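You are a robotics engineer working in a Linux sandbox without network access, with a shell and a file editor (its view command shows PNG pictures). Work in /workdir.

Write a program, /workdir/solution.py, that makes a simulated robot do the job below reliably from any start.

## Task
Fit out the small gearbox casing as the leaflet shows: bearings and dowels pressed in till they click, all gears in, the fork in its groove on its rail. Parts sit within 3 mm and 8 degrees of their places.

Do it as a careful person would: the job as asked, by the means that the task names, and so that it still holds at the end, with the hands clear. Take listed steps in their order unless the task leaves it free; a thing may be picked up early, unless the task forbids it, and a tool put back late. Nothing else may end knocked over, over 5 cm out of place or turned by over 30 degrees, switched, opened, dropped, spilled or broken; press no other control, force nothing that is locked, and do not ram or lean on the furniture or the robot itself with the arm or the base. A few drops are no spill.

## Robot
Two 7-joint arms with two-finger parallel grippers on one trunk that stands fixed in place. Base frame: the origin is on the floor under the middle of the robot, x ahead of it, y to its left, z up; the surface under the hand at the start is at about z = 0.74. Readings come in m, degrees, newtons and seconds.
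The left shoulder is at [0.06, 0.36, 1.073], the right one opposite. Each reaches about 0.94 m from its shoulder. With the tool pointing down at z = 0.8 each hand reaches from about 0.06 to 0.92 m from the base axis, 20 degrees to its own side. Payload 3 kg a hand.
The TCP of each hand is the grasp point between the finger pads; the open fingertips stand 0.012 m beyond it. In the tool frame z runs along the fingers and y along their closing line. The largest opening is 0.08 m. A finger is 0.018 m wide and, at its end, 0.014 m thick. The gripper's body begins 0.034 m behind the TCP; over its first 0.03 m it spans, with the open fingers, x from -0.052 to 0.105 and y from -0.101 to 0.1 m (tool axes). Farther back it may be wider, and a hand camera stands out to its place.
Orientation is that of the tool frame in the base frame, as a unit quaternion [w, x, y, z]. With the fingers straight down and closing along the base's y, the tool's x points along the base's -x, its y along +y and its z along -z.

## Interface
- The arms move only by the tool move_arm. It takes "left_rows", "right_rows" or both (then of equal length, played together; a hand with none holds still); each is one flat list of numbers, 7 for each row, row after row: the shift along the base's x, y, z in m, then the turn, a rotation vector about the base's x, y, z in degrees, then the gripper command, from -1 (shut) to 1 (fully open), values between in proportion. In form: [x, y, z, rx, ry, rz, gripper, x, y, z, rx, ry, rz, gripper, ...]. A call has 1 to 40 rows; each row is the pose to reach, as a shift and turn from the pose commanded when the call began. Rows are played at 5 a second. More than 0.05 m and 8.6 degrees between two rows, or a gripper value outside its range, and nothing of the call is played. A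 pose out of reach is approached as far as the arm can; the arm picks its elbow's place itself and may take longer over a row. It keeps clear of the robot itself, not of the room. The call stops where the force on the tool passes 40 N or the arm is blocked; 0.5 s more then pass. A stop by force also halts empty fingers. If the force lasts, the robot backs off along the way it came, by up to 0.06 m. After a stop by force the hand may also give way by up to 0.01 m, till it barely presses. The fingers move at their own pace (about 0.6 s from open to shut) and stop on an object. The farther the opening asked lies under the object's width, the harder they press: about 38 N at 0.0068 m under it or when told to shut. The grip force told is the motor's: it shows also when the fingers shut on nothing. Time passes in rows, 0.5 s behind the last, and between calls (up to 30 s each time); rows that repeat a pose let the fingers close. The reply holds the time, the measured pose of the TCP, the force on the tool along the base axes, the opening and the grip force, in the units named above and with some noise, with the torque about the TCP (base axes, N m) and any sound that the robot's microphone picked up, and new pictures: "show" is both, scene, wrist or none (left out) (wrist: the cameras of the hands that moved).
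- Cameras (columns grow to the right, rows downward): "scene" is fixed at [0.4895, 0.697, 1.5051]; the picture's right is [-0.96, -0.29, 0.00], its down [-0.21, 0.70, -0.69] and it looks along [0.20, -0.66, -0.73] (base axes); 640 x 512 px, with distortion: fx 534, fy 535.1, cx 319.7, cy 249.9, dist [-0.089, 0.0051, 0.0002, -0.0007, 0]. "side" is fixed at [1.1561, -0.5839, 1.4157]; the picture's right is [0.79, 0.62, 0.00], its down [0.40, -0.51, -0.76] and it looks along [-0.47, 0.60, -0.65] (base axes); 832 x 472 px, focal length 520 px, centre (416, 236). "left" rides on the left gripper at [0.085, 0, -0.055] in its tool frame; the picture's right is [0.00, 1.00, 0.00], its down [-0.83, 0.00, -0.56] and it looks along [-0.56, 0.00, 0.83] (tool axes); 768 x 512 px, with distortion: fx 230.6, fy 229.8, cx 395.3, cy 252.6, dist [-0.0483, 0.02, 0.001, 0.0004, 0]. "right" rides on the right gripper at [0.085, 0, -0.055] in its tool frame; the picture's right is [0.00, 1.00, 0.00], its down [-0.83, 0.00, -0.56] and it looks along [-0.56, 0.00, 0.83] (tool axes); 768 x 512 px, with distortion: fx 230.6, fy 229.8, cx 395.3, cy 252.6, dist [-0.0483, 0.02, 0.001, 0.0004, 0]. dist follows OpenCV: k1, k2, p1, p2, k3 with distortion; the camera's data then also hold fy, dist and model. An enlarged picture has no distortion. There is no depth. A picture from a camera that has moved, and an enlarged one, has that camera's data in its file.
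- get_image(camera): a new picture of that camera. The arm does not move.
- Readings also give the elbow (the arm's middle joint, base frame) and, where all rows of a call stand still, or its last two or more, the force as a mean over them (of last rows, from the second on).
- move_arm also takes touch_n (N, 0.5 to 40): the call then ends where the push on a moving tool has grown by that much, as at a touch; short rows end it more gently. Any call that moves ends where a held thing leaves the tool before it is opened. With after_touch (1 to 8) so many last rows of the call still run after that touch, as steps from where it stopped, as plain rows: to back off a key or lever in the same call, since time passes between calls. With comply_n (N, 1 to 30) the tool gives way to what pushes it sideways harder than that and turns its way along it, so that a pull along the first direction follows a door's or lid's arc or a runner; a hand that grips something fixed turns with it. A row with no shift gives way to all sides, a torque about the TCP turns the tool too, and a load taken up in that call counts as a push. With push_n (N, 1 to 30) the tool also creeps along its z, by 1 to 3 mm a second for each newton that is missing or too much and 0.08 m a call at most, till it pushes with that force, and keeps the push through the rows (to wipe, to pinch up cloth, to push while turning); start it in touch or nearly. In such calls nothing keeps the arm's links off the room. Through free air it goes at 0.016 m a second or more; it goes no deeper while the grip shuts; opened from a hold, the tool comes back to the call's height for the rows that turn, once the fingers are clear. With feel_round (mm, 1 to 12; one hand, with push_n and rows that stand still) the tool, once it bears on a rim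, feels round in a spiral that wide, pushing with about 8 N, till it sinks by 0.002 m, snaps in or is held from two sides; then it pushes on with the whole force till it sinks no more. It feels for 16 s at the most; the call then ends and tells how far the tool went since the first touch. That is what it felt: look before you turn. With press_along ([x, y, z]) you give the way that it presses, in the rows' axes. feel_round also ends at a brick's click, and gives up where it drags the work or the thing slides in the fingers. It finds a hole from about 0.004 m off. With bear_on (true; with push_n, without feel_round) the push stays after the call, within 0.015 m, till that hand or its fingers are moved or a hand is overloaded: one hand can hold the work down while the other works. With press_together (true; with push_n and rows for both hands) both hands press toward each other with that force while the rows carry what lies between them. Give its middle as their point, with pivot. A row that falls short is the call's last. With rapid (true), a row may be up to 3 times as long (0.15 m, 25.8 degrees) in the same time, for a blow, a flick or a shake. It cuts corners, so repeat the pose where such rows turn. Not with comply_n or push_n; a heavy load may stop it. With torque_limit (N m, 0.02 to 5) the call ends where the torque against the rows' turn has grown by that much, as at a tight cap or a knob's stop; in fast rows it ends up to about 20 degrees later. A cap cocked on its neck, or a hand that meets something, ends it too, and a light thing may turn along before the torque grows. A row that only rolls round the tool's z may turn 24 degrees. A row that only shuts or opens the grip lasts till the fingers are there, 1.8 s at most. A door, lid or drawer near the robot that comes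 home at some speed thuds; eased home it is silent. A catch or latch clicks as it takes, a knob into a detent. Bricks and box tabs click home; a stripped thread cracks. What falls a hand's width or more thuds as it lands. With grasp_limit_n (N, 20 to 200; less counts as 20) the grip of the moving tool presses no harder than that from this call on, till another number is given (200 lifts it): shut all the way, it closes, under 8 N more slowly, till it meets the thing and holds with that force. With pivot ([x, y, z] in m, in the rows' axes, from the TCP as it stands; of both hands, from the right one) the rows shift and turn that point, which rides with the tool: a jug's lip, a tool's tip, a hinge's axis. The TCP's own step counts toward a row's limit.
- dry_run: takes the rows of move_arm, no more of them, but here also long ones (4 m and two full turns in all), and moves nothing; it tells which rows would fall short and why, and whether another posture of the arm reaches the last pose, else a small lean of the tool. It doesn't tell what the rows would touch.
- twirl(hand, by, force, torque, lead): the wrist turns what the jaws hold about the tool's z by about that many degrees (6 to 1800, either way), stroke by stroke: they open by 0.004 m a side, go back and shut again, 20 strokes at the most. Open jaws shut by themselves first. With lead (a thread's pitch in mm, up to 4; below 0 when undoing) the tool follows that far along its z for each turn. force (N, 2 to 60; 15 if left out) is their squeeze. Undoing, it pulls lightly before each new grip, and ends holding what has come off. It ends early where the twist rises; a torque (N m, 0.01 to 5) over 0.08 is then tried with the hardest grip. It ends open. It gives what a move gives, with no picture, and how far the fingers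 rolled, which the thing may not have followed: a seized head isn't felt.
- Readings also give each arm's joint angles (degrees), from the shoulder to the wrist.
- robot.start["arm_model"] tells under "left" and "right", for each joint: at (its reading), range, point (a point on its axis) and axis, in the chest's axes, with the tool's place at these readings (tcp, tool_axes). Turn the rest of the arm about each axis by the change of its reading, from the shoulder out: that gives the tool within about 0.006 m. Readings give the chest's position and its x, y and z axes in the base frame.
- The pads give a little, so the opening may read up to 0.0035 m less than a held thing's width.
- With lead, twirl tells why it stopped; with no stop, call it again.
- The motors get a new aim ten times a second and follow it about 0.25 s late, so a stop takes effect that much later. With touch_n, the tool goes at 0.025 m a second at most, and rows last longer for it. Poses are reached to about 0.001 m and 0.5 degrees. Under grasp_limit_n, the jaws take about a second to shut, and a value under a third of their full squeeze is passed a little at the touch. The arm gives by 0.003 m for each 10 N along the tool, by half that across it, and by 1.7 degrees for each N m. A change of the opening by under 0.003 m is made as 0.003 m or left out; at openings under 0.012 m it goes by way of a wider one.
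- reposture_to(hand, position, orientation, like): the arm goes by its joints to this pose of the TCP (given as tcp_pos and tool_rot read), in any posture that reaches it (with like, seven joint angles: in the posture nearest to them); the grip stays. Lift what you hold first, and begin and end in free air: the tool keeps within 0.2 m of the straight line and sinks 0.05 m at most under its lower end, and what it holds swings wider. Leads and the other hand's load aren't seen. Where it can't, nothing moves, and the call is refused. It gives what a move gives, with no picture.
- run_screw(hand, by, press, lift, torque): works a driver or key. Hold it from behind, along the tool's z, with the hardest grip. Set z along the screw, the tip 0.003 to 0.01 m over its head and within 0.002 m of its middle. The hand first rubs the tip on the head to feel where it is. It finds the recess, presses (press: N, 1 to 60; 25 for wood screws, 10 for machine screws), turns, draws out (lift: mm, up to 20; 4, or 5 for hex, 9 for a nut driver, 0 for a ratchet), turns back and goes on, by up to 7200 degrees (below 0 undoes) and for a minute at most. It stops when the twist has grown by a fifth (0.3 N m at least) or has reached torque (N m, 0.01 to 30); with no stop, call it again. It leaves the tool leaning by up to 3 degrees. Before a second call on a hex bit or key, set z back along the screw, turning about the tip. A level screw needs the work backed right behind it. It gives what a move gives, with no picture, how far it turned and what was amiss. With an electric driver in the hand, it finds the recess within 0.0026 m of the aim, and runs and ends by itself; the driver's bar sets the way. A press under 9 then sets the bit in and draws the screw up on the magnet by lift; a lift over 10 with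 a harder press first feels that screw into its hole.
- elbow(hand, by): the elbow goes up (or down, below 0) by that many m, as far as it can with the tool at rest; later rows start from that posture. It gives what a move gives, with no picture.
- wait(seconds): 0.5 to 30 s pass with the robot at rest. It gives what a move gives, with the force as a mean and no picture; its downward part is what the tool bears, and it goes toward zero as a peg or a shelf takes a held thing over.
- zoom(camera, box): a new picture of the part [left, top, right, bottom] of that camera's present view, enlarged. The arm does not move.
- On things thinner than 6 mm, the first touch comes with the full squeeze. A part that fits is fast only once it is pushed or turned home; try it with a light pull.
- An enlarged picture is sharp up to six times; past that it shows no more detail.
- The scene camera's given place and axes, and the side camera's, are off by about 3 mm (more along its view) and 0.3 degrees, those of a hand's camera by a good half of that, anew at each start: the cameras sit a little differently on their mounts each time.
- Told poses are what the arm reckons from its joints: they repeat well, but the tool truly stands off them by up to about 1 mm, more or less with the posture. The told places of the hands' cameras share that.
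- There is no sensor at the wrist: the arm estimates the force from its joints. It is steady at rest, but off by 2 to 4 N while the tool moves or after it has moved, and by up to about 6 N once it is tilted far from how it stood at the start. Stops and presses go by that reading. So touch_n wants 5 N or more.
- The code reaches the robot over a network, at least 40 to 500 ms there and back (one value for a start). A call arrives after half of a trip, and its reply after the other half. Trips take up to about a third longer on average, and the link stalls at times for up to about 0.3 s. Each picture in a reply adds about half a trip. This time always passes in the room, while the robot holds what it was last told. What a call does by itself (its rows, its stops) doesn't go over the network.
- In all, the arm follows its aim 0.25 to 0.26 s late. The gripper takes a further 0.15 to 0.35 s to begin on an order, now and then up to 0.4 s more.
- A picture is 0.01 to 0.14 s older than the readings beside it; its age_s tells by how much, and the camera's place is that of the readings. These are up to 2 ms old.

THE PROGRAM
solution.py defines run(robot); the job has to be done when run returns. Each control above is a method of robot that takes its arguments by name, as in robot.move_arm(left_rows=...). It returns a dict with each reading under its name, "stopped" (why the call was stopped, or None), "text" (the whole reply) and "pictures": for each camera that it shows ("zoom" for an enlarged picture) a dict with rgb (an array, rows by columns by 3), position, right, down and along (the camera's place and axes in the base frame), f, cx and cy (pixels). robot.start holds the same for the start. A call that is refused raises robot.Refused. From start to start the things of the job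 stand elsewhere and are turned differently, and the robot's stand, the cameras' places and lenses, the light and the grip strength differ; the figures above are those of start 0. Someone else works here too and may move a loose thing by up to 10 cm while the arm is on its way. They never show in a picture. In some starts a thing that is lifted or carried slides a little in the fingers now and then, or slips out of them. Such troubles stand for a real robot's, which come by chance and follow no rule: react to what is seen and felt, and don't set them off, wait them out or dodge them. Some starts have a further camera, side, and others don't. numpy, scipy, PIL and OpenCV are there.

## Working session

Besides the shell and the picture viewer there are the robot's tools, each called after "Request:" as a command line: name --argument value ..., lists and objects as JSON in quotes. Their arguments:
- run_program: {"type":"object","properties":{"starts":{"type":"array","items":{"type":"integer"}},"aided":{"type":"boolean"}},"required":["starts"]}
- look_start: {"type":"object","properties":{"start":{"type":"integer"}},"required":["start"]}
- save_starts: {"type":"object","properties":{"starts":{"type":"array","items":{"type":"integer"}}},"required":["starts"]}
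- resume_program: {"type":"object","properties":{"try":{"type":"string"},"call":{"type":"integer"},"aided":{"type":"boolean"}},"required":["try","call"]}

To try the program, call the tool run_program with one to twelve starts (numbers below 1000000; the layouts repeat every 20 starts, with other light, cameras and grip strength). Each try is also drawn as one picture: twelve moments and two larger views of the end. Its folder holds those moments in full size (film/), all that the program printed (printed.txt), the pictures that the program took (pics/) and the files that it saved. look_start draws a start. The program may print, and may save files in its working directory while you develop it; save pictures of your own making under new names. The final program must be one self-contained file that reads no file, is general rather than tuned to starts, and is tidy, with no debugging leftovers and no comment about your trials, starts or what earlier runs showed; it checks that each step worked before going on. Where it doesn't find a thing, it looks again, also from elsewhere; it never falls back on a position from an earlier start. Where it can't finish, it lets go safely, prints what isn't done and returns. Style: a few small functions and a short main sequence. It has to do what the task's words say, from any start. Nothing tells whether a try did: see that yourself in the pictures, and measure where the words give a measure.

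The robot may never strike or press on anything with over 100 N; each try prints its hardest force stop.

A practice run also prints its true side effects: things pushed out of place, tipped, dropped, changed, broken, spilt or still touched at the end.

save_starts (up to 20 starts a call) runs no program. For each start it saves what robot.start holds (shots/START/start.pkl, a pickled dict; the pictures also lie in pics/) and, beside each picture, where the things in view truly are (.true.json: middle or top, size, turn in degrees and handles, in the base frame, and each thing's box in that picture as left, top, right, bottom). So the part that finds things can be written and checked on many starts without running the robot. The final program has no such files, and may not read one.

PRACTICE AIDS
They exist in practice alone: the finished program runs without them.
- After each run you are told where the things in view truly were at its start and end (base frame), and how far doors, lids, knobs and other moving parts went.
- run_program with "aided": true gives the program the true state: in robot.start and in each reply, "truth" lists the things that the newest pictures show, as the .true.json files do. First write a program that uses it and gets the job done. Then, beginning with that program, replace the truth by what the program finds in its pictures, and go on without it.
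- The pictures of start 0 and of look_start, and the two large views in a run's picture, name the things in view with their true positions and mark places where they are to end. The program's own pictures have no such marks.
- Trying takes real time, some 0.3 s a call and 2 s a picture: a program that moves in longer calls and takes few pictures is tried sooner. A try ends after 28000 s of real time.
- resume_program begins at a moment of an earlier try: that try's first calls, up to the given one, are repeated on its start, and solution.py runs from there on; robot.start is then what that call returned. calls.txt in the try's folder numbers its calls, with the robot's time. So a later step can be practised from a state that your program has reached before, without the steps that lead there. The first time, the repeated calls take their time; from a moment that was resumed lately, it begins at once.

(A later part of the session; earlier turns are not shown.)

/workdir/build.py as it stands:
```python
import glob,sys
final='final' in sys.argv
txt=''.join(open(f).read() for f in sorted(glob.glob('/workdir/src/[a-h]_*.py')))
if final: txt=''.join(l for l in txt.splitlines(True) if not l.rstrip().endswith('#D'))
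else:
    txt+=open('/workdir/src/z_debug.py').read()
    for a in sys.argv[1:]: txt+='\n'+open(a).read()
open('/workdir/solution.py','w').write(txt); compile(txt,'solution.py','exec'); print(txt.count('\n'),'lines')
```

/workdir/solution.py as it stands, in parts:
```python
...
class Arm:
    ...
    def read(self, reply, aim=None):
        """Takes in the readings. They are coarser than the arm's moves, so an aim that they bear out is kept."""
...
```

Request:
run_program --starts '[293,294,295,296,297,298,299,300,301,302,303,304]' --aided true

```text
start 293: the program ran to its end; ended at 750 s after 374 calls; force stops 0; side effects: none; picture: runs/048_start293/film.png
truly, at the start (base frame, m): ring magnet middle [0.552, -0.054, 0.757], turned -93.0 degrees; final drive wheel middle [0.585, 0.255, 0.789], turned -90.0 degrees; two-gear layshaft middle [0.539, 0.061, 0.789], turned 59.0 degrees; reverse gear middle [0.548, -0.122, 0.758], turned 143.0 degrees; grooved drive shaft middle [0.59, 0.344, 0.79], turned 136.0 degrees; bronze selector fork middle [0.72, -0.337, 0.754], turned -14.0 degrees; selector rail middle [0.58, 0.165, 0.797], turned -90.0 degrees; red-sealed bearing middle [0.734, -0.191, 0.758], turned -12.0 degrees; small sealed bearing middle [0.55, -0.19, 0.757], turned -90.0 degrees; small sealed bearing middle [0.605, -0.19, 0.757], turned -90.0 degrees; locating dowel middle [0.549, -0.316, 0.757], turned -8.0 degrees; locating dowel middle [0.593, -0.348, 0.745], turned -27.0 degrees; casing parts board middle [0.64, 0.0, 0.756], turned -90.0 degrees; small gearbox casing middle [0.673, 0.001, 0.785], turned -90.0 degrees
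truly, at the end (base frame, m): ring magnet middle [0.632, -0.017, 0.773], turned -63.0 degrees; final drive wheel middle [0.675, 0.057, 0.797], turned -90.0 degrees; two-gear layshaft middle [0.675, 0.005, 0.799], turned 59.0 degrees; reverse gear middle [0.709, -0.041, 0.807], turned -112.0 degrees; grooved drive shaft middle [0.675, -0.041, 0.812], turned 136.0 degrees; bronze selector fork middle [0.676, -0.063, 0.826], turned -90.0 degrees; selector rail middle [0.675, -0.083, 0.817], turned 106.0 degrees; red-sealed bearing middle [0.675, 0.057, 0.774], turned 61.0 degrees; small sealed bearing middle [0.675, -0.041, 0.775], turned -45.0 degrees; small sealed bearing middle [0.675, 0.005, 0.775], turned -75.0 degrees; locating dowel middle [0.737, 0.091, 0.797], turned 157.0 degrees; locating dowel middle [0.619, -0.099, 0.797], turned -169.0 degrees
red bearing: the part slipped out on the way
selector rail: the part slipped out on the way
All parts are fitted.
fitted 12 clock 749.2 cpu 162 calls 369

start 294: the program ran to its end; ended at 538 s after 338 calls; force stops 0; side effects: none; picture: runs/048_start294/film.png
truly, at the start (base frame, m): ring magnet middle [0.502, -0.011, 0.757], turned 127.0 degrees; final drive wheel middle [0.558, 0.306, 0.775], turned 27.0 degrees; two-gear layshaft middle [0.64, 0.125, 0.791], turned -90.0 degrees; reverse gear middle [0.696, -0.21, 0.758], turned 115.0 degrees; grooved drive shaft middle [0.721, 0.462, 0.757], turned 120.0 degrees; bronze selector fork middle [0.548, -0.407, 0.751], turned 50.0 degrees; selector rail middle [0.53, 0.115, 0.797], turned -90.0 degrees; red-sealed bearing middle [0.61, -0.22, 0.758], turned -90.0 degrees; small sealed bearing middle [0.5, -0.24, 0.757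], turned -90.0 degrees; small sealed bearing middle [0.554, -0.215, 0.757], turned 105.0 degrees; locating dowel middle [0.702, -0.431, 0.745], turned -74.0 degrees; locating dowel middle [0.625, -0.341, 0.757], turned 145.0 degrees; casing parts board middle [0.59, -0.05, 0.756], turned -90.0 degrees; small gearbox casing middle [0.623, -0.049, 0.785], turned -90.0 degrees
truly, at the end (base frame, m): ring magnet middle [0.582, -0.067, 0.773], turned 128.0 degrees; final drive wheel middle [0.625, 0.007, 0.797], turned 26.0 degrees; two-gear layshaft middle [0.625, -0.045, 0.799], turned -90.0 degrees; reverse gear middle [0.659, -0.091, 0.807], turned -139.0 degrees; grooved drive shaft middle [0.625, -0.091, 0.812], turned 132.0 degrees; bronze selector fork middle [0.625, -0.112, 0.826], turned -90.0 degrees; selector rail middle [0.625, -0.132, 0.817], turned -135.0 degrees; red-sealed bearing middle [0.625, 0.007, 0.774], turned -45.0 degrees; small sealed bearing middle [0.625, -0.045, 0.775], turned -30.0 degrees; small sealed bearing middle [0.625, -0.091, 0.775], turned 61.0 degrees; locating dowel middle [0.569, -0.149, 0.797], turned -159.0 degrees; locating dowel middle [0.687, 0.041, 0.797], turned 23.0 degrees
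All parts are fitted.
fitted 12 clock 537.2 cpu 78 calls 332

start 295: the program ran to its end; ended at 621 s after 389 calls; force stops 0; side effects: none; picture: runs/048_start295/film.png
truly, at the start (base frame, m): ring magnet middle [0.531, -0.087, 0.757], turned -136.0 degrees; final drive wheel middle [0.529, 0.311, 0.772], turned -16.0 degrees; two-gear layshaft middle [0.69, 0.125, 0.791], turned -90.0 degrees; reverse gear middle [0.725, -0.22, 0.758], turned -90.0 degrees; grooved drive shaft middle [0.732, 0.491, 0.757], turned -34.0 degrees; bronze selector fork middle [0.71, -0.38, 0.758], turned 144.0 degrees; selector rail middle [0.58, 0.115, 0.797], turned -90.0 degrees; red-sealed bearing middle [0.66, -0.22, 0.758], turned -90.0 degrees; small sealed bearing middle [0.536, -0.172, 0.757], turned -54.0 degrees; small sealed bearing middle [0.533, 0.007, 0.757], turned 67.0 degrees; locating dowel middle [0.558, -0.281, 0.757], turned -130.0 degrees; locating dowel middle [0.591, -0.369, 0.757], turned 50.0 degrees; small gearbox casing middle [0.673, -0.049, 0.785], turned -90.0 degrees; casing parts board middle [0.64, -0.05, 0.756], turned -90.0 degrees
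truly, at the end (base frame, m): ring magnet middle [0.632, -0.068, 0.773], turned -121.0 degrees; final drive wheel middle [0.675, 0.007, 0.797], turned -30.0 degrees; two-gear layshaft middle [0.675, -0.045, 0.799], turned -90.0 degrees; reverse gear middle [0.709, -0.091, 0.807], turned 15.0 degrees; grooved drive shaft middle [0.675, -0.091, 0.812], turned -104.0 degrees; bronze selector fork middle [0.675, -0.113, 0.826], turned -90.0 degrees; selector rail middle [0.675, -0.133, 0.817], turned -135.0 degrees; red-sealed bearing middle [0.675, 0.007, 0.774], turned -60.0 degrees; small sealed bearing middle [0.675, -0.091, 0.775], turned -103.0 degrees; small sealed bearing middle [0.675, -0.045, 0.775], turned 7.0 degrees; locating dowel middle [0.619, -0.149, 0.797], turned 136.0 degrees; locating dowel middle [0.737, 0.041, 0.797], turned -163.0 degrees
third bearing: the small bearing is no longer where it was seen
All parts are fitted.
fitted 12 clock 620.3 cpu 91 calls 382

start 296: the program ran to its end; ended at 669 s after 350 calls; force stops 0; side effects: none; picture: runs/048_start296/film.png
truly, at the start (base frame, m): ring magnet middle [0.507, 0.039, 0.757], turned -138.0 degrees; final drive wheel middle [0.535, 0.205, 0.789], turned -90.0 degrees; two-gear layshaft middle [0.697, 0.133, 0.791], turned 45.0 degrees; reverse gear middle [0.675, -0.22, 0.758], turned -90.0 degrees; grooved drive shaft middle [0.602, 0.31, 0.79], turned -72.0 degrees; bronze selector fork middle [0.572, -0.389, 0.754], turned -140.0 degrees; selector rail middle [0.53, 0.115, 0.797], turned -90.0 degrees; red-sealed bearing middle [0.492, -0.084, 0.758], turned -81.0 degrees; small sealed bearing middle [0.5, -0.24, 0.757], turned -90.0 degrees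; small sealed bearing middle [0.583, -0.258, 0.757], turned -146.0 degrees; locating dowel middle [0.509, -0.275, 0.757], turned 167.0 degrees; locating dowel middle [0.59, -0.308, 0.757], turned -94.0 degrees; small gearbox casing middle [0.623, -0.049, 0.785], turned -90.0 degrees; casing parts board middle [0.59, -0.05, 0.756], turned -90.0 degrees
truly, at the end (base frame, m): ring magnet middle [0.582, -0.067, 0.773], turned -153.0 degrees; final drive wheel middle [0.625, 0.007, 0.797], turned -90.0 degrees; two-gear layshaft middle [0.625, -0.044, 0.799], turned 43.0 degrees; reverse gear middle [0.659, -0.09, 0.807], turned 15.0 degrees; grooved drive shaft middle [0.625, -0.091, 0.812], turned -73.0 degrees; bronze selector fork middle [0.625, -0.112, 0.826], turned -90.0 degrees; selector rail middle [0.625, -0.132, 0.817], turned -135.0 degrees; red-sealed bearing middle [0.625, 0.007, 0.774], turned 174.0 degrees; small sealed bearing middle [0.625, -0.045, 0.775], turned -120.0 degrees; small sealed bearing middle [0.625, -0.091, 0.775], turned -176.0 degrees; locating dowel middle [0.687, 0.041, 0.797], turned 124.0 degrees; locating dowel middle [0.569, -0.149, 0.797], turned 19.0 degrees
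third bearing: the small bearing is no longer where it was seen
All parts are fitted.
fitted 12 clock 666.9 cpu 87 calls 345

start 297: the program ran to its end; ended at 699 s after 401 calls; force stops 0; side effects: none; picture: runs/048_start297/film.png
truly, at the start (base frame, m): ring magnet middle [0.6, -0.075, 0.757], turned -90.0 degrees; final drive wheel middle [0.706, 0.361, 0.775], turned 121.0 degrees; two-gear layshaft middle [0.74, 0.175, 0.791], turned -90.0 degrees; reverse gear middle [0.779, -0.191, 0.758], turned -54.0 degrees; grooved drive shaft middle [0.75, 0.265, 0.804], turned -90.0 degrees; bronze selector fork middle [0.727, -0.335, 0.754], turned 176.0 degrees; selector rail middle [0.63, 0.165, 0.797], turned -90.0 degrees; red-sealed bearing middle [0.71, -0.17, 0.758], turned -90.0 degrees; small sealed bearing middle [0.602, -0.155, 0.757], turned 124.0 degrees; small sealed bearing middle [0.588, -0.004, 0.757], turned 105.0 degrees; locating dowel middle [0.8, -0.236, 0.757], turned -80.0 degrees; locating dowel middle [0.655, -0.27, 0.763], turned -90.0 degrees; casing parts board middle [0.69, 0.0, 0.756], turned -90.0 degrees; small gearbox casing middle [0.723, 0.001, 0.785], turned -90.0 degrees
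truly, at the end (base frame, m): ring magnet middle [0.682, -0.016, 0.773], turned -91.0 degrees; final drive wheel middle [0.725, 0.057, 0.797], turned -161.0 degrees; two-gear layshaft middle [0.725, 0.005, 0.799], turned -90.0 degrees; reverse gear middle [0.759, -0.041, 0.807], turned 84.0 degrees; grooved drive shaft middle [0.725, -0.041, 0.812], turned -90.0 degrees; bronze selector fork middle [0.725, -0.063, 0.826], turned -90.0 degrees; selector rail middle [0.725, -0.083, 0.817], turned -135.0 degrees; red-sealed bearing middle [0.725, 0.057, 0.774], turned -17.0 degrees; small sealed bearing middle [0.725, -0.041, 0.775], turned 124.0 degrees; small sealed bearing middle [0.725, 0.005, 0.775], turned 44.0 degrees; locating dowel middle [0.787, 0.091, 0.797], turned -153.0 degrees; locating dowel middle [0.669, -0.099, 0.797], turned -62.0 degrees
red bearing: the red bearing is no longer where it was seen
final drive wheel: the part slipped out on the way
reverse gear: the part slipped out on the way
selector fork: the part slipped out on the way
All parts are fitted.
fitted 12 clock 697.9 cpu 86 calls 395

start 298: the program ran to its end; ended at 668 s after 372 calls; force stops 0; side effects: none; picture: runs/048_start298/film.png
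truly, at the start (base frame, m): ring magnet middle [0.54, -0.053, 0.757], turned 84.0 degrees; final drive wheel middle [0.707, 0.426, 0.772], turned -9.0 degrees; two-gear layshaft middle [0.69, 0.245, 0.791], turned -90.0 degrees; reverse gear middle [0.535, 0.105, 0.758], turned -155.0 degrees; grooved drive shaft middle [0.7, 0.335, 0.804], turned -90.0 degrees; bronze selector fork middle [0.635, -0.299, 0.751], turned 4.0 degrees; selector rail middle [0.58, 0.235, 0.797], turned -90.0 degrees; red-sealed bearing middle [0.706, -0.108, 0.758], turned -146.0 degrees; small sealed bearing middle [0.55, -0.12, 0.757], turned -90.0 degrees; small sealed bearing middle [0.605, -0.12, 0.757], turned -90.0 degrees; locating dowel middle [0.688, -0.161, 0.757], turned 128.0 degrees; locating dowel middle [0.738, -0.278, 0.745], turned 95.0 degrees; casing parts board middle [0.64, 0.07, 0.756], turned -90.0 degrees; small gearbox casing middle [0.673, 0.071, 0.785], turned -90.0 degrees
truly, at the end (base frame, m): ring magnet middle [0.632, 0.053, 0.773], turned 83.0 degrees; final drive wheel middle [0.675, 0.128, 0.797], turned -13.0 degrees; two-gear layshaft middle [0.675, 0.076, 0.799], turned -91.0 degrees; reverse gear middle [0.709, 0.029, 0.807], turned 129.0 degrees; grooved drive shaft middle [0.675, 0.029, 0.812], turned -89.0 degrees; bronze selector fork middle [0.675, 0.007, 0.826], turned -90.0 degrees; selector rail middle [0.675, -0.012, 0.817], turned -135.0 degrees; red-sealed bearing middle [0.675, 0.127, 0.774], turned -27.0 degrees; small sealed bearing middle [0.675, 0.029, 0.775], turned -45.0 degrees; small sealed bearing middle [0.675, 0.075, 0.775], turned -150.0 degrees; locating dowel middle [0.737, 0.161, 0.797], turned 23.0 degrees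; locating dowel middle [0.619, -0.029, 0.797], turned -100.0 degrees
All parts are fitted.
fitted 12 clock 667.2 cpu 76 calls 366

start 299: the program ran to its end; ended at 587 s after 366 calls; force stops 0; side effects: none; picture: runs/048_start299/film.png
truly, at the start (base frame, m): ring magnet middle [0.412, -0.097, 0.757], turned 46.0 degrees; final drive wheel middle [0.379, 0.263, 0.787], turned 59.0 degrees; two-gear layshaft middle [0.54, 0.125, 0.791], turned -90.0 degrees; reverse gear middle [0.575, -0.22, 0.758], turned -90.0 degrees; grooved drive shaft middle [0.496, 0.285, 0.79], turned -58.0 degrees; bronze selector fork middle [0.456, -0.403, 0.751], turned 35.0 degrees; selector rail middle [0.43, 0.115, 0.797], turned -90.0 degrees; red-sealed bearing middle [0.507, -0.235, 0.758], turned -19.0 degrees; small sealed bearing middle [0.393, -0.192, 0.757], turned -17.0 degrees; small sealed bearing middle [0.443, -0.248, 0.757], turned 52.0 degrees; locating dowel middle [0.602, -0.309, 0.757], turned 63.0 degrees; locating dowel middle [0.51, -0.33, 0.757], turned -111.0 degrees; casing parts board middle [0.49, -0.05, 0.756], turned -90.0 degrees; small gearbox casing middle [0.523, -0.049, 0.785], turned -90.0 degrees
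truly, at the end (base frame, m): ring magnet middle [0.483, -0.067, 0.773], turned 46.0 degrees; final drive wheel middle [0.525, 0.007, 0.797], turned 59.0 degrees; two-gear layshaft middle [0.525, -0.045, 0.799], turned -90.0 degrees; reverse gear middle [0.559, -0.09, 0.807], turned 15.0 degrees; grooved drive shaft middle [0.525, -0.091, 0.812], turned -57.0 degrees; bronze selector fork middle [0.525, -0.113, 0.826], turned -90.0 degrees; selector rail middle [0.525, -0.133, 0.817], turned -45.0 degrees; red-sealed bearing middle [0.525, 0.007, 0.774], turned 100.0 degrees; small sealed bearing middle [0.525, -0.091, 0.775], turned -64.0 degrees; small sealed bearing middle [0.525, -0.045, 0.775], turned 22.0 degrees; locating dowel middle [0.469, -0.149, 0.797], turned 19.0 degrees; locating dowel middle [0.587, 0.041, 0.797], turned -161.0 degrees
All parts are fitted.
fitted 12 clock 586.8 cpu 90 calls 358

start 300: the program ran to its end; ended at 589 s after 347 calls; force stops 0; side effects: none; picture: runs/048_start300/film.png
truly, at the start (base frame, m): ring magnet middle [0.613, -0.002, 0.757], turned -132.0 degrees; final drive wheel middle [0.685, 0.373, 0.772], turned 78.0 degrees; two-gear layshaft middle [0.74, 0.175, 0.791], turned -90.0 degrees; reverse gear middle [0.775, -0.17, 0.758], turned -90.0 degrees; grooved drive shaft middle [0.75, 0.265, 0.804], turned -90.0 degrees; bronze selector fork middle [0.717, -0.356, 0.751], turned 147.0 degrees; selector rail middle [0.63, 0.165, 0.797], turned -90.0 degrees; red-sealed bearing middle [0.599, -0.138, 0.758], turned -170.0 degrees; small sealed bearing middle [0.597, -0.081, 0.757], turned 162.0 degrees; small sealed bearing middle [0.655, -0.19, 0.757], turned -90.0 degrees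; locating dowel middle [0.777, -0.377, 0.745], turned -57.0 degrees; locating dowel middle [0.63, -0.348, 0.745], turned -17.0 degrees; casing parts board middle [0.69, 0.0, 0.756], turned -90.0 degrees; small gearbox casing middle [0.723, 0.001, 0.785], turned -90.0 degrees
truly, at the end (base frame, m): ring magnet middle [0.683, -0.017, 0.773], turned -128.0 degrees; final drive wheel middle [0.725, 0.057, 0.797], turned 64.0 degrees; two-gear layshaft middle [0.725, 0.005, 0.799], turned -90.0 degrees; reverse gear middle [0.759, -0.041, 0.807], turned 15.0 degrees; grooved drive shaft middle [0.725, -0.041, 0.812], turned -92.0 degrees; bronze selector fork middle [0.725, -0.063, 0.826], turned -90.0 degrees; selector rail middle [0.725, -0.083, 0.817], turned -45.0 degrees; red-sealed bearing middle [0.725, 0.057, 0.774], turned -140.0 degrees; small sealed bearing middle [0.725, 0.005, 0.775], turned -138.0 degrees; small sealed bearing middle [0.725, -0.041, 0.775], turned -45.0 degrees; locating dowel middle [0.787, 0.091, 0.797], turned -154.0 degrees; locating dowel middle [0.669, -0.099, 0.797], turned -160.0 degrees
All parts are fitted.
fitted 12 clock 588.3 cpu 63 calls 342

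start 301: the program ran to its end; ended at 592 s after 362 calls; force stops 0; side effects: none; picture: runs/048_start301/film.png
truly, at the start (base frame, m): ring magnet middle [0.442, -0.107, 0.757], turned 155.0 degrees; final drive wheel middle [0.518, 0.425, 0.772], turned 104.0 degrees; two-gear layshaft middle [0.433, 0.143, 0.789], turned -58.0 degrees; reverse gear middle [0.645, -0.129, 0.758], turned 72.0 degrees; grooved drive shaft middle [0.613, 0.389, 0.79], turned -135.0 degrees; bronze selector fork middle [0.576, -0.193, 0.763], turned -115.0 degrees; selector rail middle [0.48, 0.215, 0.797], turned -90.0 degrees; red-sealed bearing middle [0.56, -0.12, 0.758], turned -90.0 degrees; small sealed bearing middle [0.457, 0.053, 0.757], turned 140.0 degrees; small sealed bearing middle [0.455, -0.156, 0.757], turned 75.0 degrees; locating dowel middle [0.524, -0.188, 0.757], turned 60.0 degrees; locating dowel middle [0.601, -0.29, 0.745], turned 61.0 degrees; casing parts board middle [0.54, 0.05, 0.756], turned -90.0 degrees; small gearbox casing middle [0.573, 0.051, 0.785], turned -90.0 degrees; gearbox leaflet middle [0.877, -0.015, 0.873], turned -84.0 degrees
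truly, at the end (base frame, m): ring magnet middle [0.532, 0.033, 0.773], turned 156.0 degrees; final drive wheel middle [0.575, 0.107, 0.797], turned 101.0 degrees; two-gear layshaft middle [0.575, 0.055, 0.799], turned -58.0 degrees; reverse gear middle [0.609, 0.009, 0.807], turned 179.0 degrees; grooved drive shaft middle [0.575, 0.01, 0.812], turned -136.0 degrees; bronze selector fork middle [0.575, -0.013, 0.826], turned -91.0 degrees; selector rail middle [0.575, -0.032, 0.817], turned -135.0 degrees; red-sealed bearing middle [0.575, 0.107, 0.774], turned 30.0 degrees; small sealed bearing middle [0.575, 0.009, 0.775], turned 124.0 degrees; small sealed bearing middle [0.575, 0.055, 0.775], turned 75.0 degrees; locating dowel middle [0.519, -0.049, 0.797], turned 7.0 degrees; locating dowel middle [0.637, 0.141, 0.797], turned 142.0 degrees
All parts are fitted.
fitted 12 clock 591.5 cpu 79 calls 356

start 302: the program ran to its end; ended at 597 s after 372 calls; force stops 0; side effects: none; picture: runs/048_start302/film.png
truly, at the start (base frame, m): ring magnet middle [0.6, -0.232, 0.757], turned 139.0 degrees; final drive wheel middle [0.565, 0.303, 0.775], turned -90.0 degrees; two-gear layshaft middle [0.699, 0.131, 0.789], turned 120.0 degrees; reverse gear middle [0.651, -0.228, 0.758], turned -153.0 degrees; grooved drive shaft middle [0.663, 0.284, 0.79], turned 118.0 degrees; bronze selector fork middle [0.626, -0.387, 0.754], turned -92.0 degrees; selector rail middle [0.53, 0.115, 0.797], turned -90.0 degrees; red-sealed bearing middle [0.501, -0.05, 0.758], turned -1.0 degrees; small sealed bearing middle [0.489, -0.26, 0.757], turned -176.0 degrees; small sealed bearing middle [0.481, 0.063, 0.757], turned -51.0 degrees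; locating dowel middle [0.537, -0.42, 0.745], turned -107.0 degrees; locating dowel middle [0.673, -0.337, 0.757], turned 20.0 degrees; casing parts board middle [0.59, -0.05, 0.756], turned -90.0 degrees; small gearbox casing middle [0.623, -0.049, 0.785], turned -90.0 degrees
truly, at the end (base frame, m): ring magnet middle [0.581, -0.067, 0.773], turned 124.0 degrees; final drive wheel middle [0.624, 0.007, 0.797], turned -89.0 degrees; two-gear layshaft middle [0.625, -0.045, 0.799], turned 120.0 degrees; reverse gear middle [0.659, -0.09, 0.807], turned -29.0 degrees; grooved drive shaft middle [0.625, -0.091, 0.812], turned 118.0 degrees; bronze selector fork middle [0.625, -0.113, 0.826], turned -90.0 degrees; selector rail middle [0.625, -0.132, 0.817], turned -135.0 degrees; red-sealed bearing middle [0.625, 0.007, 0.774], turned -106.0 degrees; small sealed bearing middle [0.625, -0.091, 0.775], turned 169.0 degrees; small sealed bearing middle [0.625, -0.045, 0.775], turned -20.0 degrees; locating dowel middle [0.569, -0.149, 0.797], turned -168.0 degrees; locating dowel middle [0.686, 0.042, 0.797], turned 11.0 degrees
red bearing: the part slipped out on the way
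far dowel: the part slipped out on the way
All parts are fitted.
fitted 12 clock 596.7 cpu 103 calls 366

start 303: the program ran to its end; ended at 656 s after 363 calls; force stops 1, the hardest at 40 N; side effects: none; picture: runs/048_start303/film.png
truly, at the start (base frame, m): ring magnet middle [0.566, 0.124, 0.757], turned -66.0 degrees; final drive wheel middle [0.585, 0.305, 0.789], turned -90.0 degrees; two-gear layshaft middle [0.69, 0.225, 0.791], turned -90.0 degrees; reverse gear middle [0.722, -0.138, 0.758], turned 2.0 degrees; grooved drive shaft middle [0.645, 0.404, 0.79], turned 117.0 degrees; bronze selector fork middle [0.741, -0.243, 0.762], turned 170.0 degrees; selector rail middle [0.58, 0.215, 0.797], turned -90.0 degrees; red-sealed bearing middle [0.552, 0.023, 0.758], turned 176.0 degrees; small sealed bearing middle [0.549, -0.08, 0.757], turned -138.0 degrees; small sealed bearing middle [0.657, -0.119, 0.757], turned -52.0 degrees; locating dowel middle [0.627, -0.354, 0.745], turned 128.0 degrees; locating dowel middle [0.568, -0.298, 0.745], turned -69.0 degrees; casing parts board middle [0.64, 0.05, 0.756], turned -90.0 degrees; small gearbox casing middle [0.673, 0.051, 0.785], turned -90.0 degrees; gearbox leaflet middle [0.9, -0.02, 0.873], turned -90.0 degrees
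truly, at the end (base frame, m): ring magnet middle [0.632, 0.034, 0.773], turned -81.0 degrees; final drive wheel middle [0.675, 0.108, 0.797], turned -91.0 degrees; two-gear layshaft middle [0.675, 0.056, 0.799], turned -90.0 degrees; reverse gear middle [0.709, 0.009, 0.807], turned 107.0 degrees; grooved drive shaft middle [0.675, 0.009, 0.812], turned 117.0 degrees; bronze selector fork middle [0.675, -0.012, 0.826], turned -90.0 degrees; selector rail middle [0.675, -0.032, 0.817], turned -135.0 degrees; red-sealed bearing middle [0.675, 0.107, 0.774], turned 71.0 degrees; small sealed bearing middle [0.675, 0.009, 0.775], turned -92.0 degrees; small sealed bearing middle [0.675, 0.055, 0.775], turned -52.0 degrees; locating dowel middle [0.737, 0.141, 0.797], turned 20.0 degrees; locating dowel middle [0.619, -0.048, 0.797], turned -152.0 degrees
All parts are fitted.
fitted 12 clock 655.6 cpu 102 calls 357

start 304: the program ran to its end; ended at 597 s after 346 calls; force stops 0; side effects: none; picture: runs/048_start304/film.png
truly, at the start (base frame, m): ring magnet middle [0.46, 0.073, 0.757], turned -150.0 degrees; final drive wheel middle [0.486, 0.338, 0.789], turned -133.0 degrees; two-gear layshaft middle [0.59, 0.195, 0.791], turned -90.0 degrees; reverse gear middle [0.625, -0.15, 0.758], turned -90.0 degrees; grooved drive shaft middle [0.585, 0.537, 0.757], turned 5.0 degrees; bronze selector fork middle [0.56, -0.353, 0.751], turned 16.0 degrees; selector rail middle [0.48, 0.185, 0.797], turned -90.0 degrees; red-sealed bearing middle [0.445, -0.005, 0.758], turned -101.0 degrees; small sealed bearing middle [0.441, -0.117, 0.757], turned 107.0 degrees; small sealed bearing middle [0.496, -0.134, 0.757], turned 14.0 degrees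; locating dowel middle [0.498, -0.403, 0.745], turned -72.0 degrees; locating dowel middle [0.582, -0.271, 0.757], turned 12.0 degrees; gearbox leaflet middle [0.832, -0.094, 0.873], turned -96.0 degrees; casing parts board middle [0.54, 0.02, 0.756], turned -90.0 degrees; small gearbox casing middle [0.573, 0.021, 0.785], turned -90.0 degrees
truly, at the end (base frame, m): ring magnet middle [0.532, 0.003, 0.773], turned -135.0 degrees; final drive wheel middle [0.575, 0.077, 0.797], turned -127.0 degrees; two-gear layshaft middle [0.575, 0.025, 0.799], turned -89.0 degrees; reverse gear middle [0.609, -0.021, 0.807], turned 14.0 degrees; grooved drive shaft middle [0.575, -0.021, 0.812], turned 132.0 degrees; bronze selector fork middle [0.575, -0.043, 0.826], turned -89.0 degrees; selector rail middle [0.575, -0.063, 0.817], turned -45.0 degrees; red-sealed bearing middle [0.575, 0.077, 0.774], turned 152.0 degrees; small sealed bearing middle [0.575, -0.021, 0.775], turned 128.0 degrees; small sealed bearing middle [0.575, 0.025, 0.775], turned 75.0 degrees; locating dowel middle [0.519, -0.079, 0.797], turned -162.0 degrees; locating dowel middle [0.637, 0.111, 0.797], turned 145.0 degrees
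third bearing: the part slipped out on the way
All parts are fitted.
fitted 12 clock 596.5 cpu 102 calls 341
```

```bash
cd /workdir && cp -r src src_v14 && python build.py final && cp solution.py solution_final_v14.py && grep -n 'note(\|show(\|compare(\|#D\|truth\|open(\|pickle\|import ' solution.py; grep -n '.\{121,\}' solution.py; grep -n '#' solution.py; python - <<'EOF'
import ast, re, collections
src = open('/workdir/solution.py').read()
tree = ast.parse(src)
words = collections.Counter(re.findall(r'[A-Za-z_]\w*', src))
names = set()
for n in ast.walk(tree):
    if isinstance(n, (ast.FunctionDef, ast.ClassDef)): names.add(n.name)
    if isinstance(n, ast.Name) and isinstance(n.ctx, ast.Store): names.add(n.id)
    if isinstance(n, ast.Attribute) and isinstance(n.ctx, ast.Store): names.add(n.attr)
    if isinstance(n, ast.arg): names.add(n.arg)
print('used once:', sorted(n for n in names if words[n] < 2))
for f in ast.walk(tree):
    if isinstance(f, ast.FunctionDef):
        st = {n.id for n in ast.walk(f) if isinstance(n, ast.Name) and isinstance(n.ctx, ast.Store)} | {a.arg for a in f.args.args}
        ld = {n.id for n in ast.walk(f) if isinstance(n, ast.Name) and isinstance(n.ctx, ast.Load)}
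        if st - ld - {'_', 'self'}: print(f.name, st - ld - {'_', 'self'})
print(sorted(((f.end_lineno - f.lineno + 1, f.name) for f in ast.walk(tree) if isinstance(f, ast.FunctionDef)), reverse=True)[:8])
EOF
tail -36 solution.py; ls runs/048_start304 | head; ls runs/048_start304/film
```

```text
1969 lines
2:import contextlib
3:import functools
4:import itertools
5:import re
6:from typing import NamedTuple
8:import cv2
9:import numpy as np
10:from scipy.spatial.transform import Rotation
404:# The casing's frame lies on the table under the middle bearing seat, with y toward the big seat.
423:# The table's x and y limits. Then the same, with the height of the top, for the board and what is fixed on it.
463:# The holes in the board's blocks, and the places where a part can be stood to take it anew.
793:# Edges of a fully open finger's pad, in the tool frame, and their dark sides.
used once: ['__call__', '__mul__']
[(30, 'pick'), (27, 'rehearse'), (27, 'fit'), (24, 'search'), (24, 'look_in_hand'), (24, 'lay_down'), (23, 'look_close'), (22, 'locate')]
            bench.lose(Part(arm.plan.kind, arm.pose * arm.plan.hold))
        if arm.pose.pos[2] < bench.casing.pos[2] + 200:
            let_go(arm)
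        arm.plan = None


def fit_seat(bench, seat):
    """Tries till the seat has its part, pressed home where it has to be; tells whether it has."""
    bench.turn_to(seat.kind)
    for _ in range(14):
        try:
            if seat not in bench.filled:
                put_in(bench, seat)
            if seat in bench.filled:
                if seat.press:
                    press(bench, seat)
                press_loosened(bench)
                return True
        except (Trouble, bench.refused) as trouble:
            print(f'{seat.name}: {trouble}')
            recover(bench)
    return False


def run(robot):
    bench, left = Bench(robot), list(JOB)
    try:
        bench.start()
        while left and fit_seat(bench, left[0]):
            left.pop(0)
    except (Trouble, robot.Refused) as trouble:
        print(trouble)
    for arm in bench.arms:
        with contextlib.suppress(Trouble, robot.Refused):
            bench.travel(arm, arm.rest)
    print('Not done: ' + ', '.join(seat.name for seat in left) if left else 'All parts are fitted.')
calls.txt
d001_casing.jpg
d002_leaflet.jpg
d003_seen.jpg
d004_seen.jpg
d005_seen.jpg
d006_seen.jpg
d007_seen.jpg
d008_seen.jpg
d009_seen.jpg
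00_0s.png
01_29s.png
02_66s.png
03_97s.png
04_125s.png
05_159s.png
06_205s.png
07_256s.png
08_317s.png
09_416s.png
10_516s.png
11_597s.png
```

View /workdir/runs/048_start304/film.png

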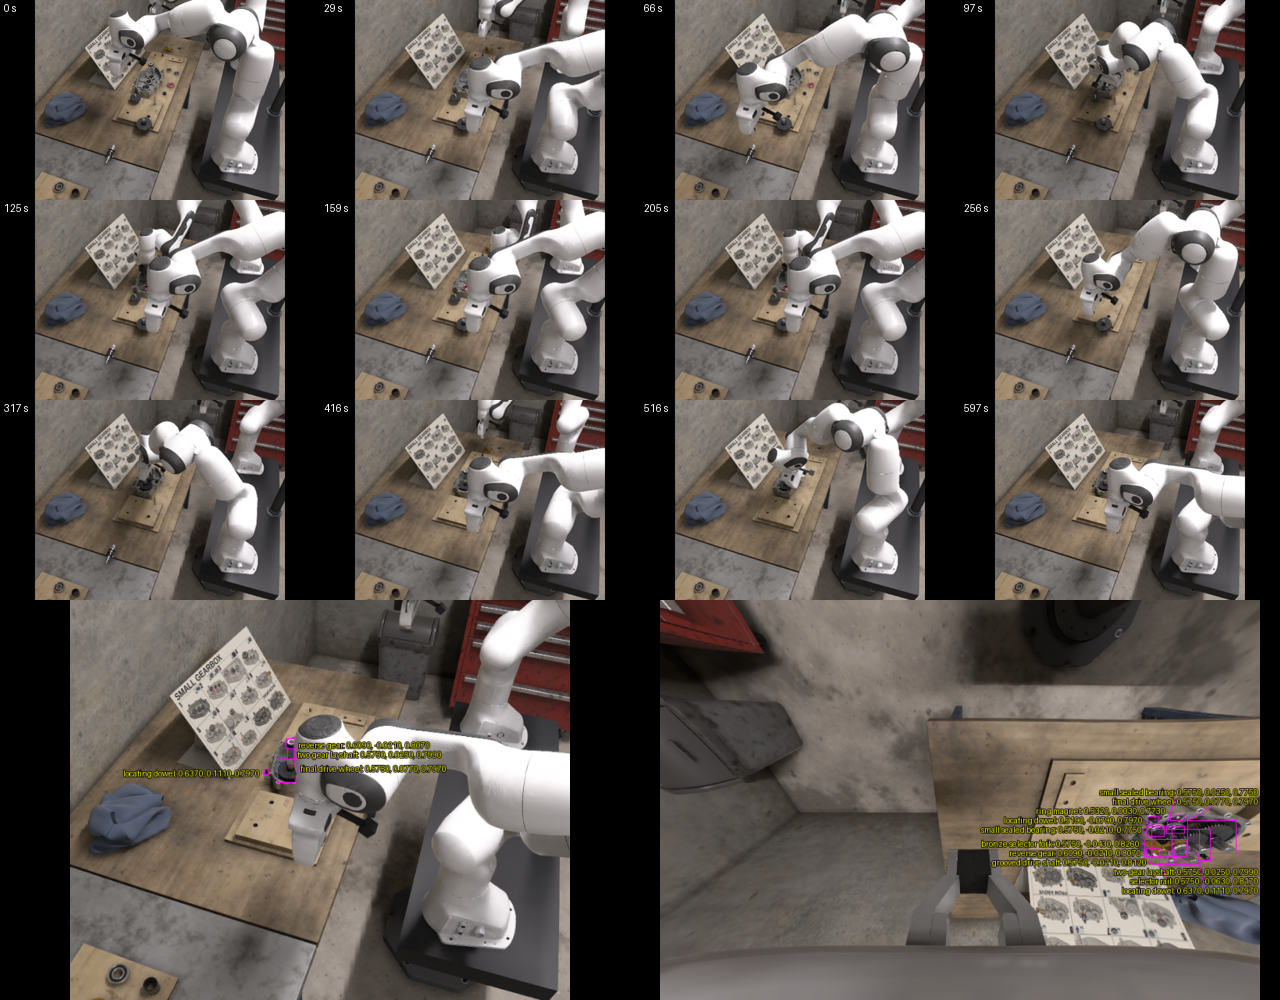

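```bash
cd /workdir; ls runs/002_start14/pics runs/003_start19/pics runs/004_start19/pics 2>/dev/null | head -60
```

```text
runs/002_start14/pics:
000_left.json
000_left.png
000_right.json
000_right.png
000_scene.json
000_scene.png
000_side.json
000_side.png
001_scene.json
001_scene.png
002_zoom.json
002_zoom.png
003_zoom.json
003_zoom.png
004_zoom.json
004_zoom.png
005_zoom.json
005_zoom.png
006_zoom.json
006_zoom.png
007_zoom.json
007_zoom.png
008_zoom.json
008_zoom.png
009_zoom.json
009_zoom.png
010_zoom.json
010_zoom.png
011_zoom.json
011_zoom.png
012_zoom.json
012_zoom.png

runs/003_start19/pics:
000_left.json
000_left.png
000_right.json
000_right.png
000_scene.json
000_scene.png
000_side.json
000_side.png
004_zoom.json
004_zoom.png
005_zoom.json
005_zoom.png
006_zoom.json
006_zoom.png
009_zoom.json
009_zoom.png
010_zoom.json
010_zoom.png
011_zoom.json
011_zoom.png
014_zoom.json
014_zoom.png
015_zoom.json
015_zoom.png
016_zoom.json
```

```bash
cd /workdir; python - <<'EOF'
from PIL import Image
import glob
fs = sorted(glob.glob('runs/002_start14/pics/*_zoom.png'))
W=420
ims=[Image.open(f).convert('RGB') for f in fs]
ims=[i.resize((W,int(i.height*W/i.width))) for i in ims]
H=max(i.height for i in ims)
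m=Image.new('RGB',(W*4,H*((len(ims)+3)//4)))
for k,i in enumerate(ims): m.paste(i,((k%4)*W,(k//4)*H))
m.save('leaflet_check.png'); print(m.size, len(ims))
EOF
```

```text
(1680, 1008) 11
```

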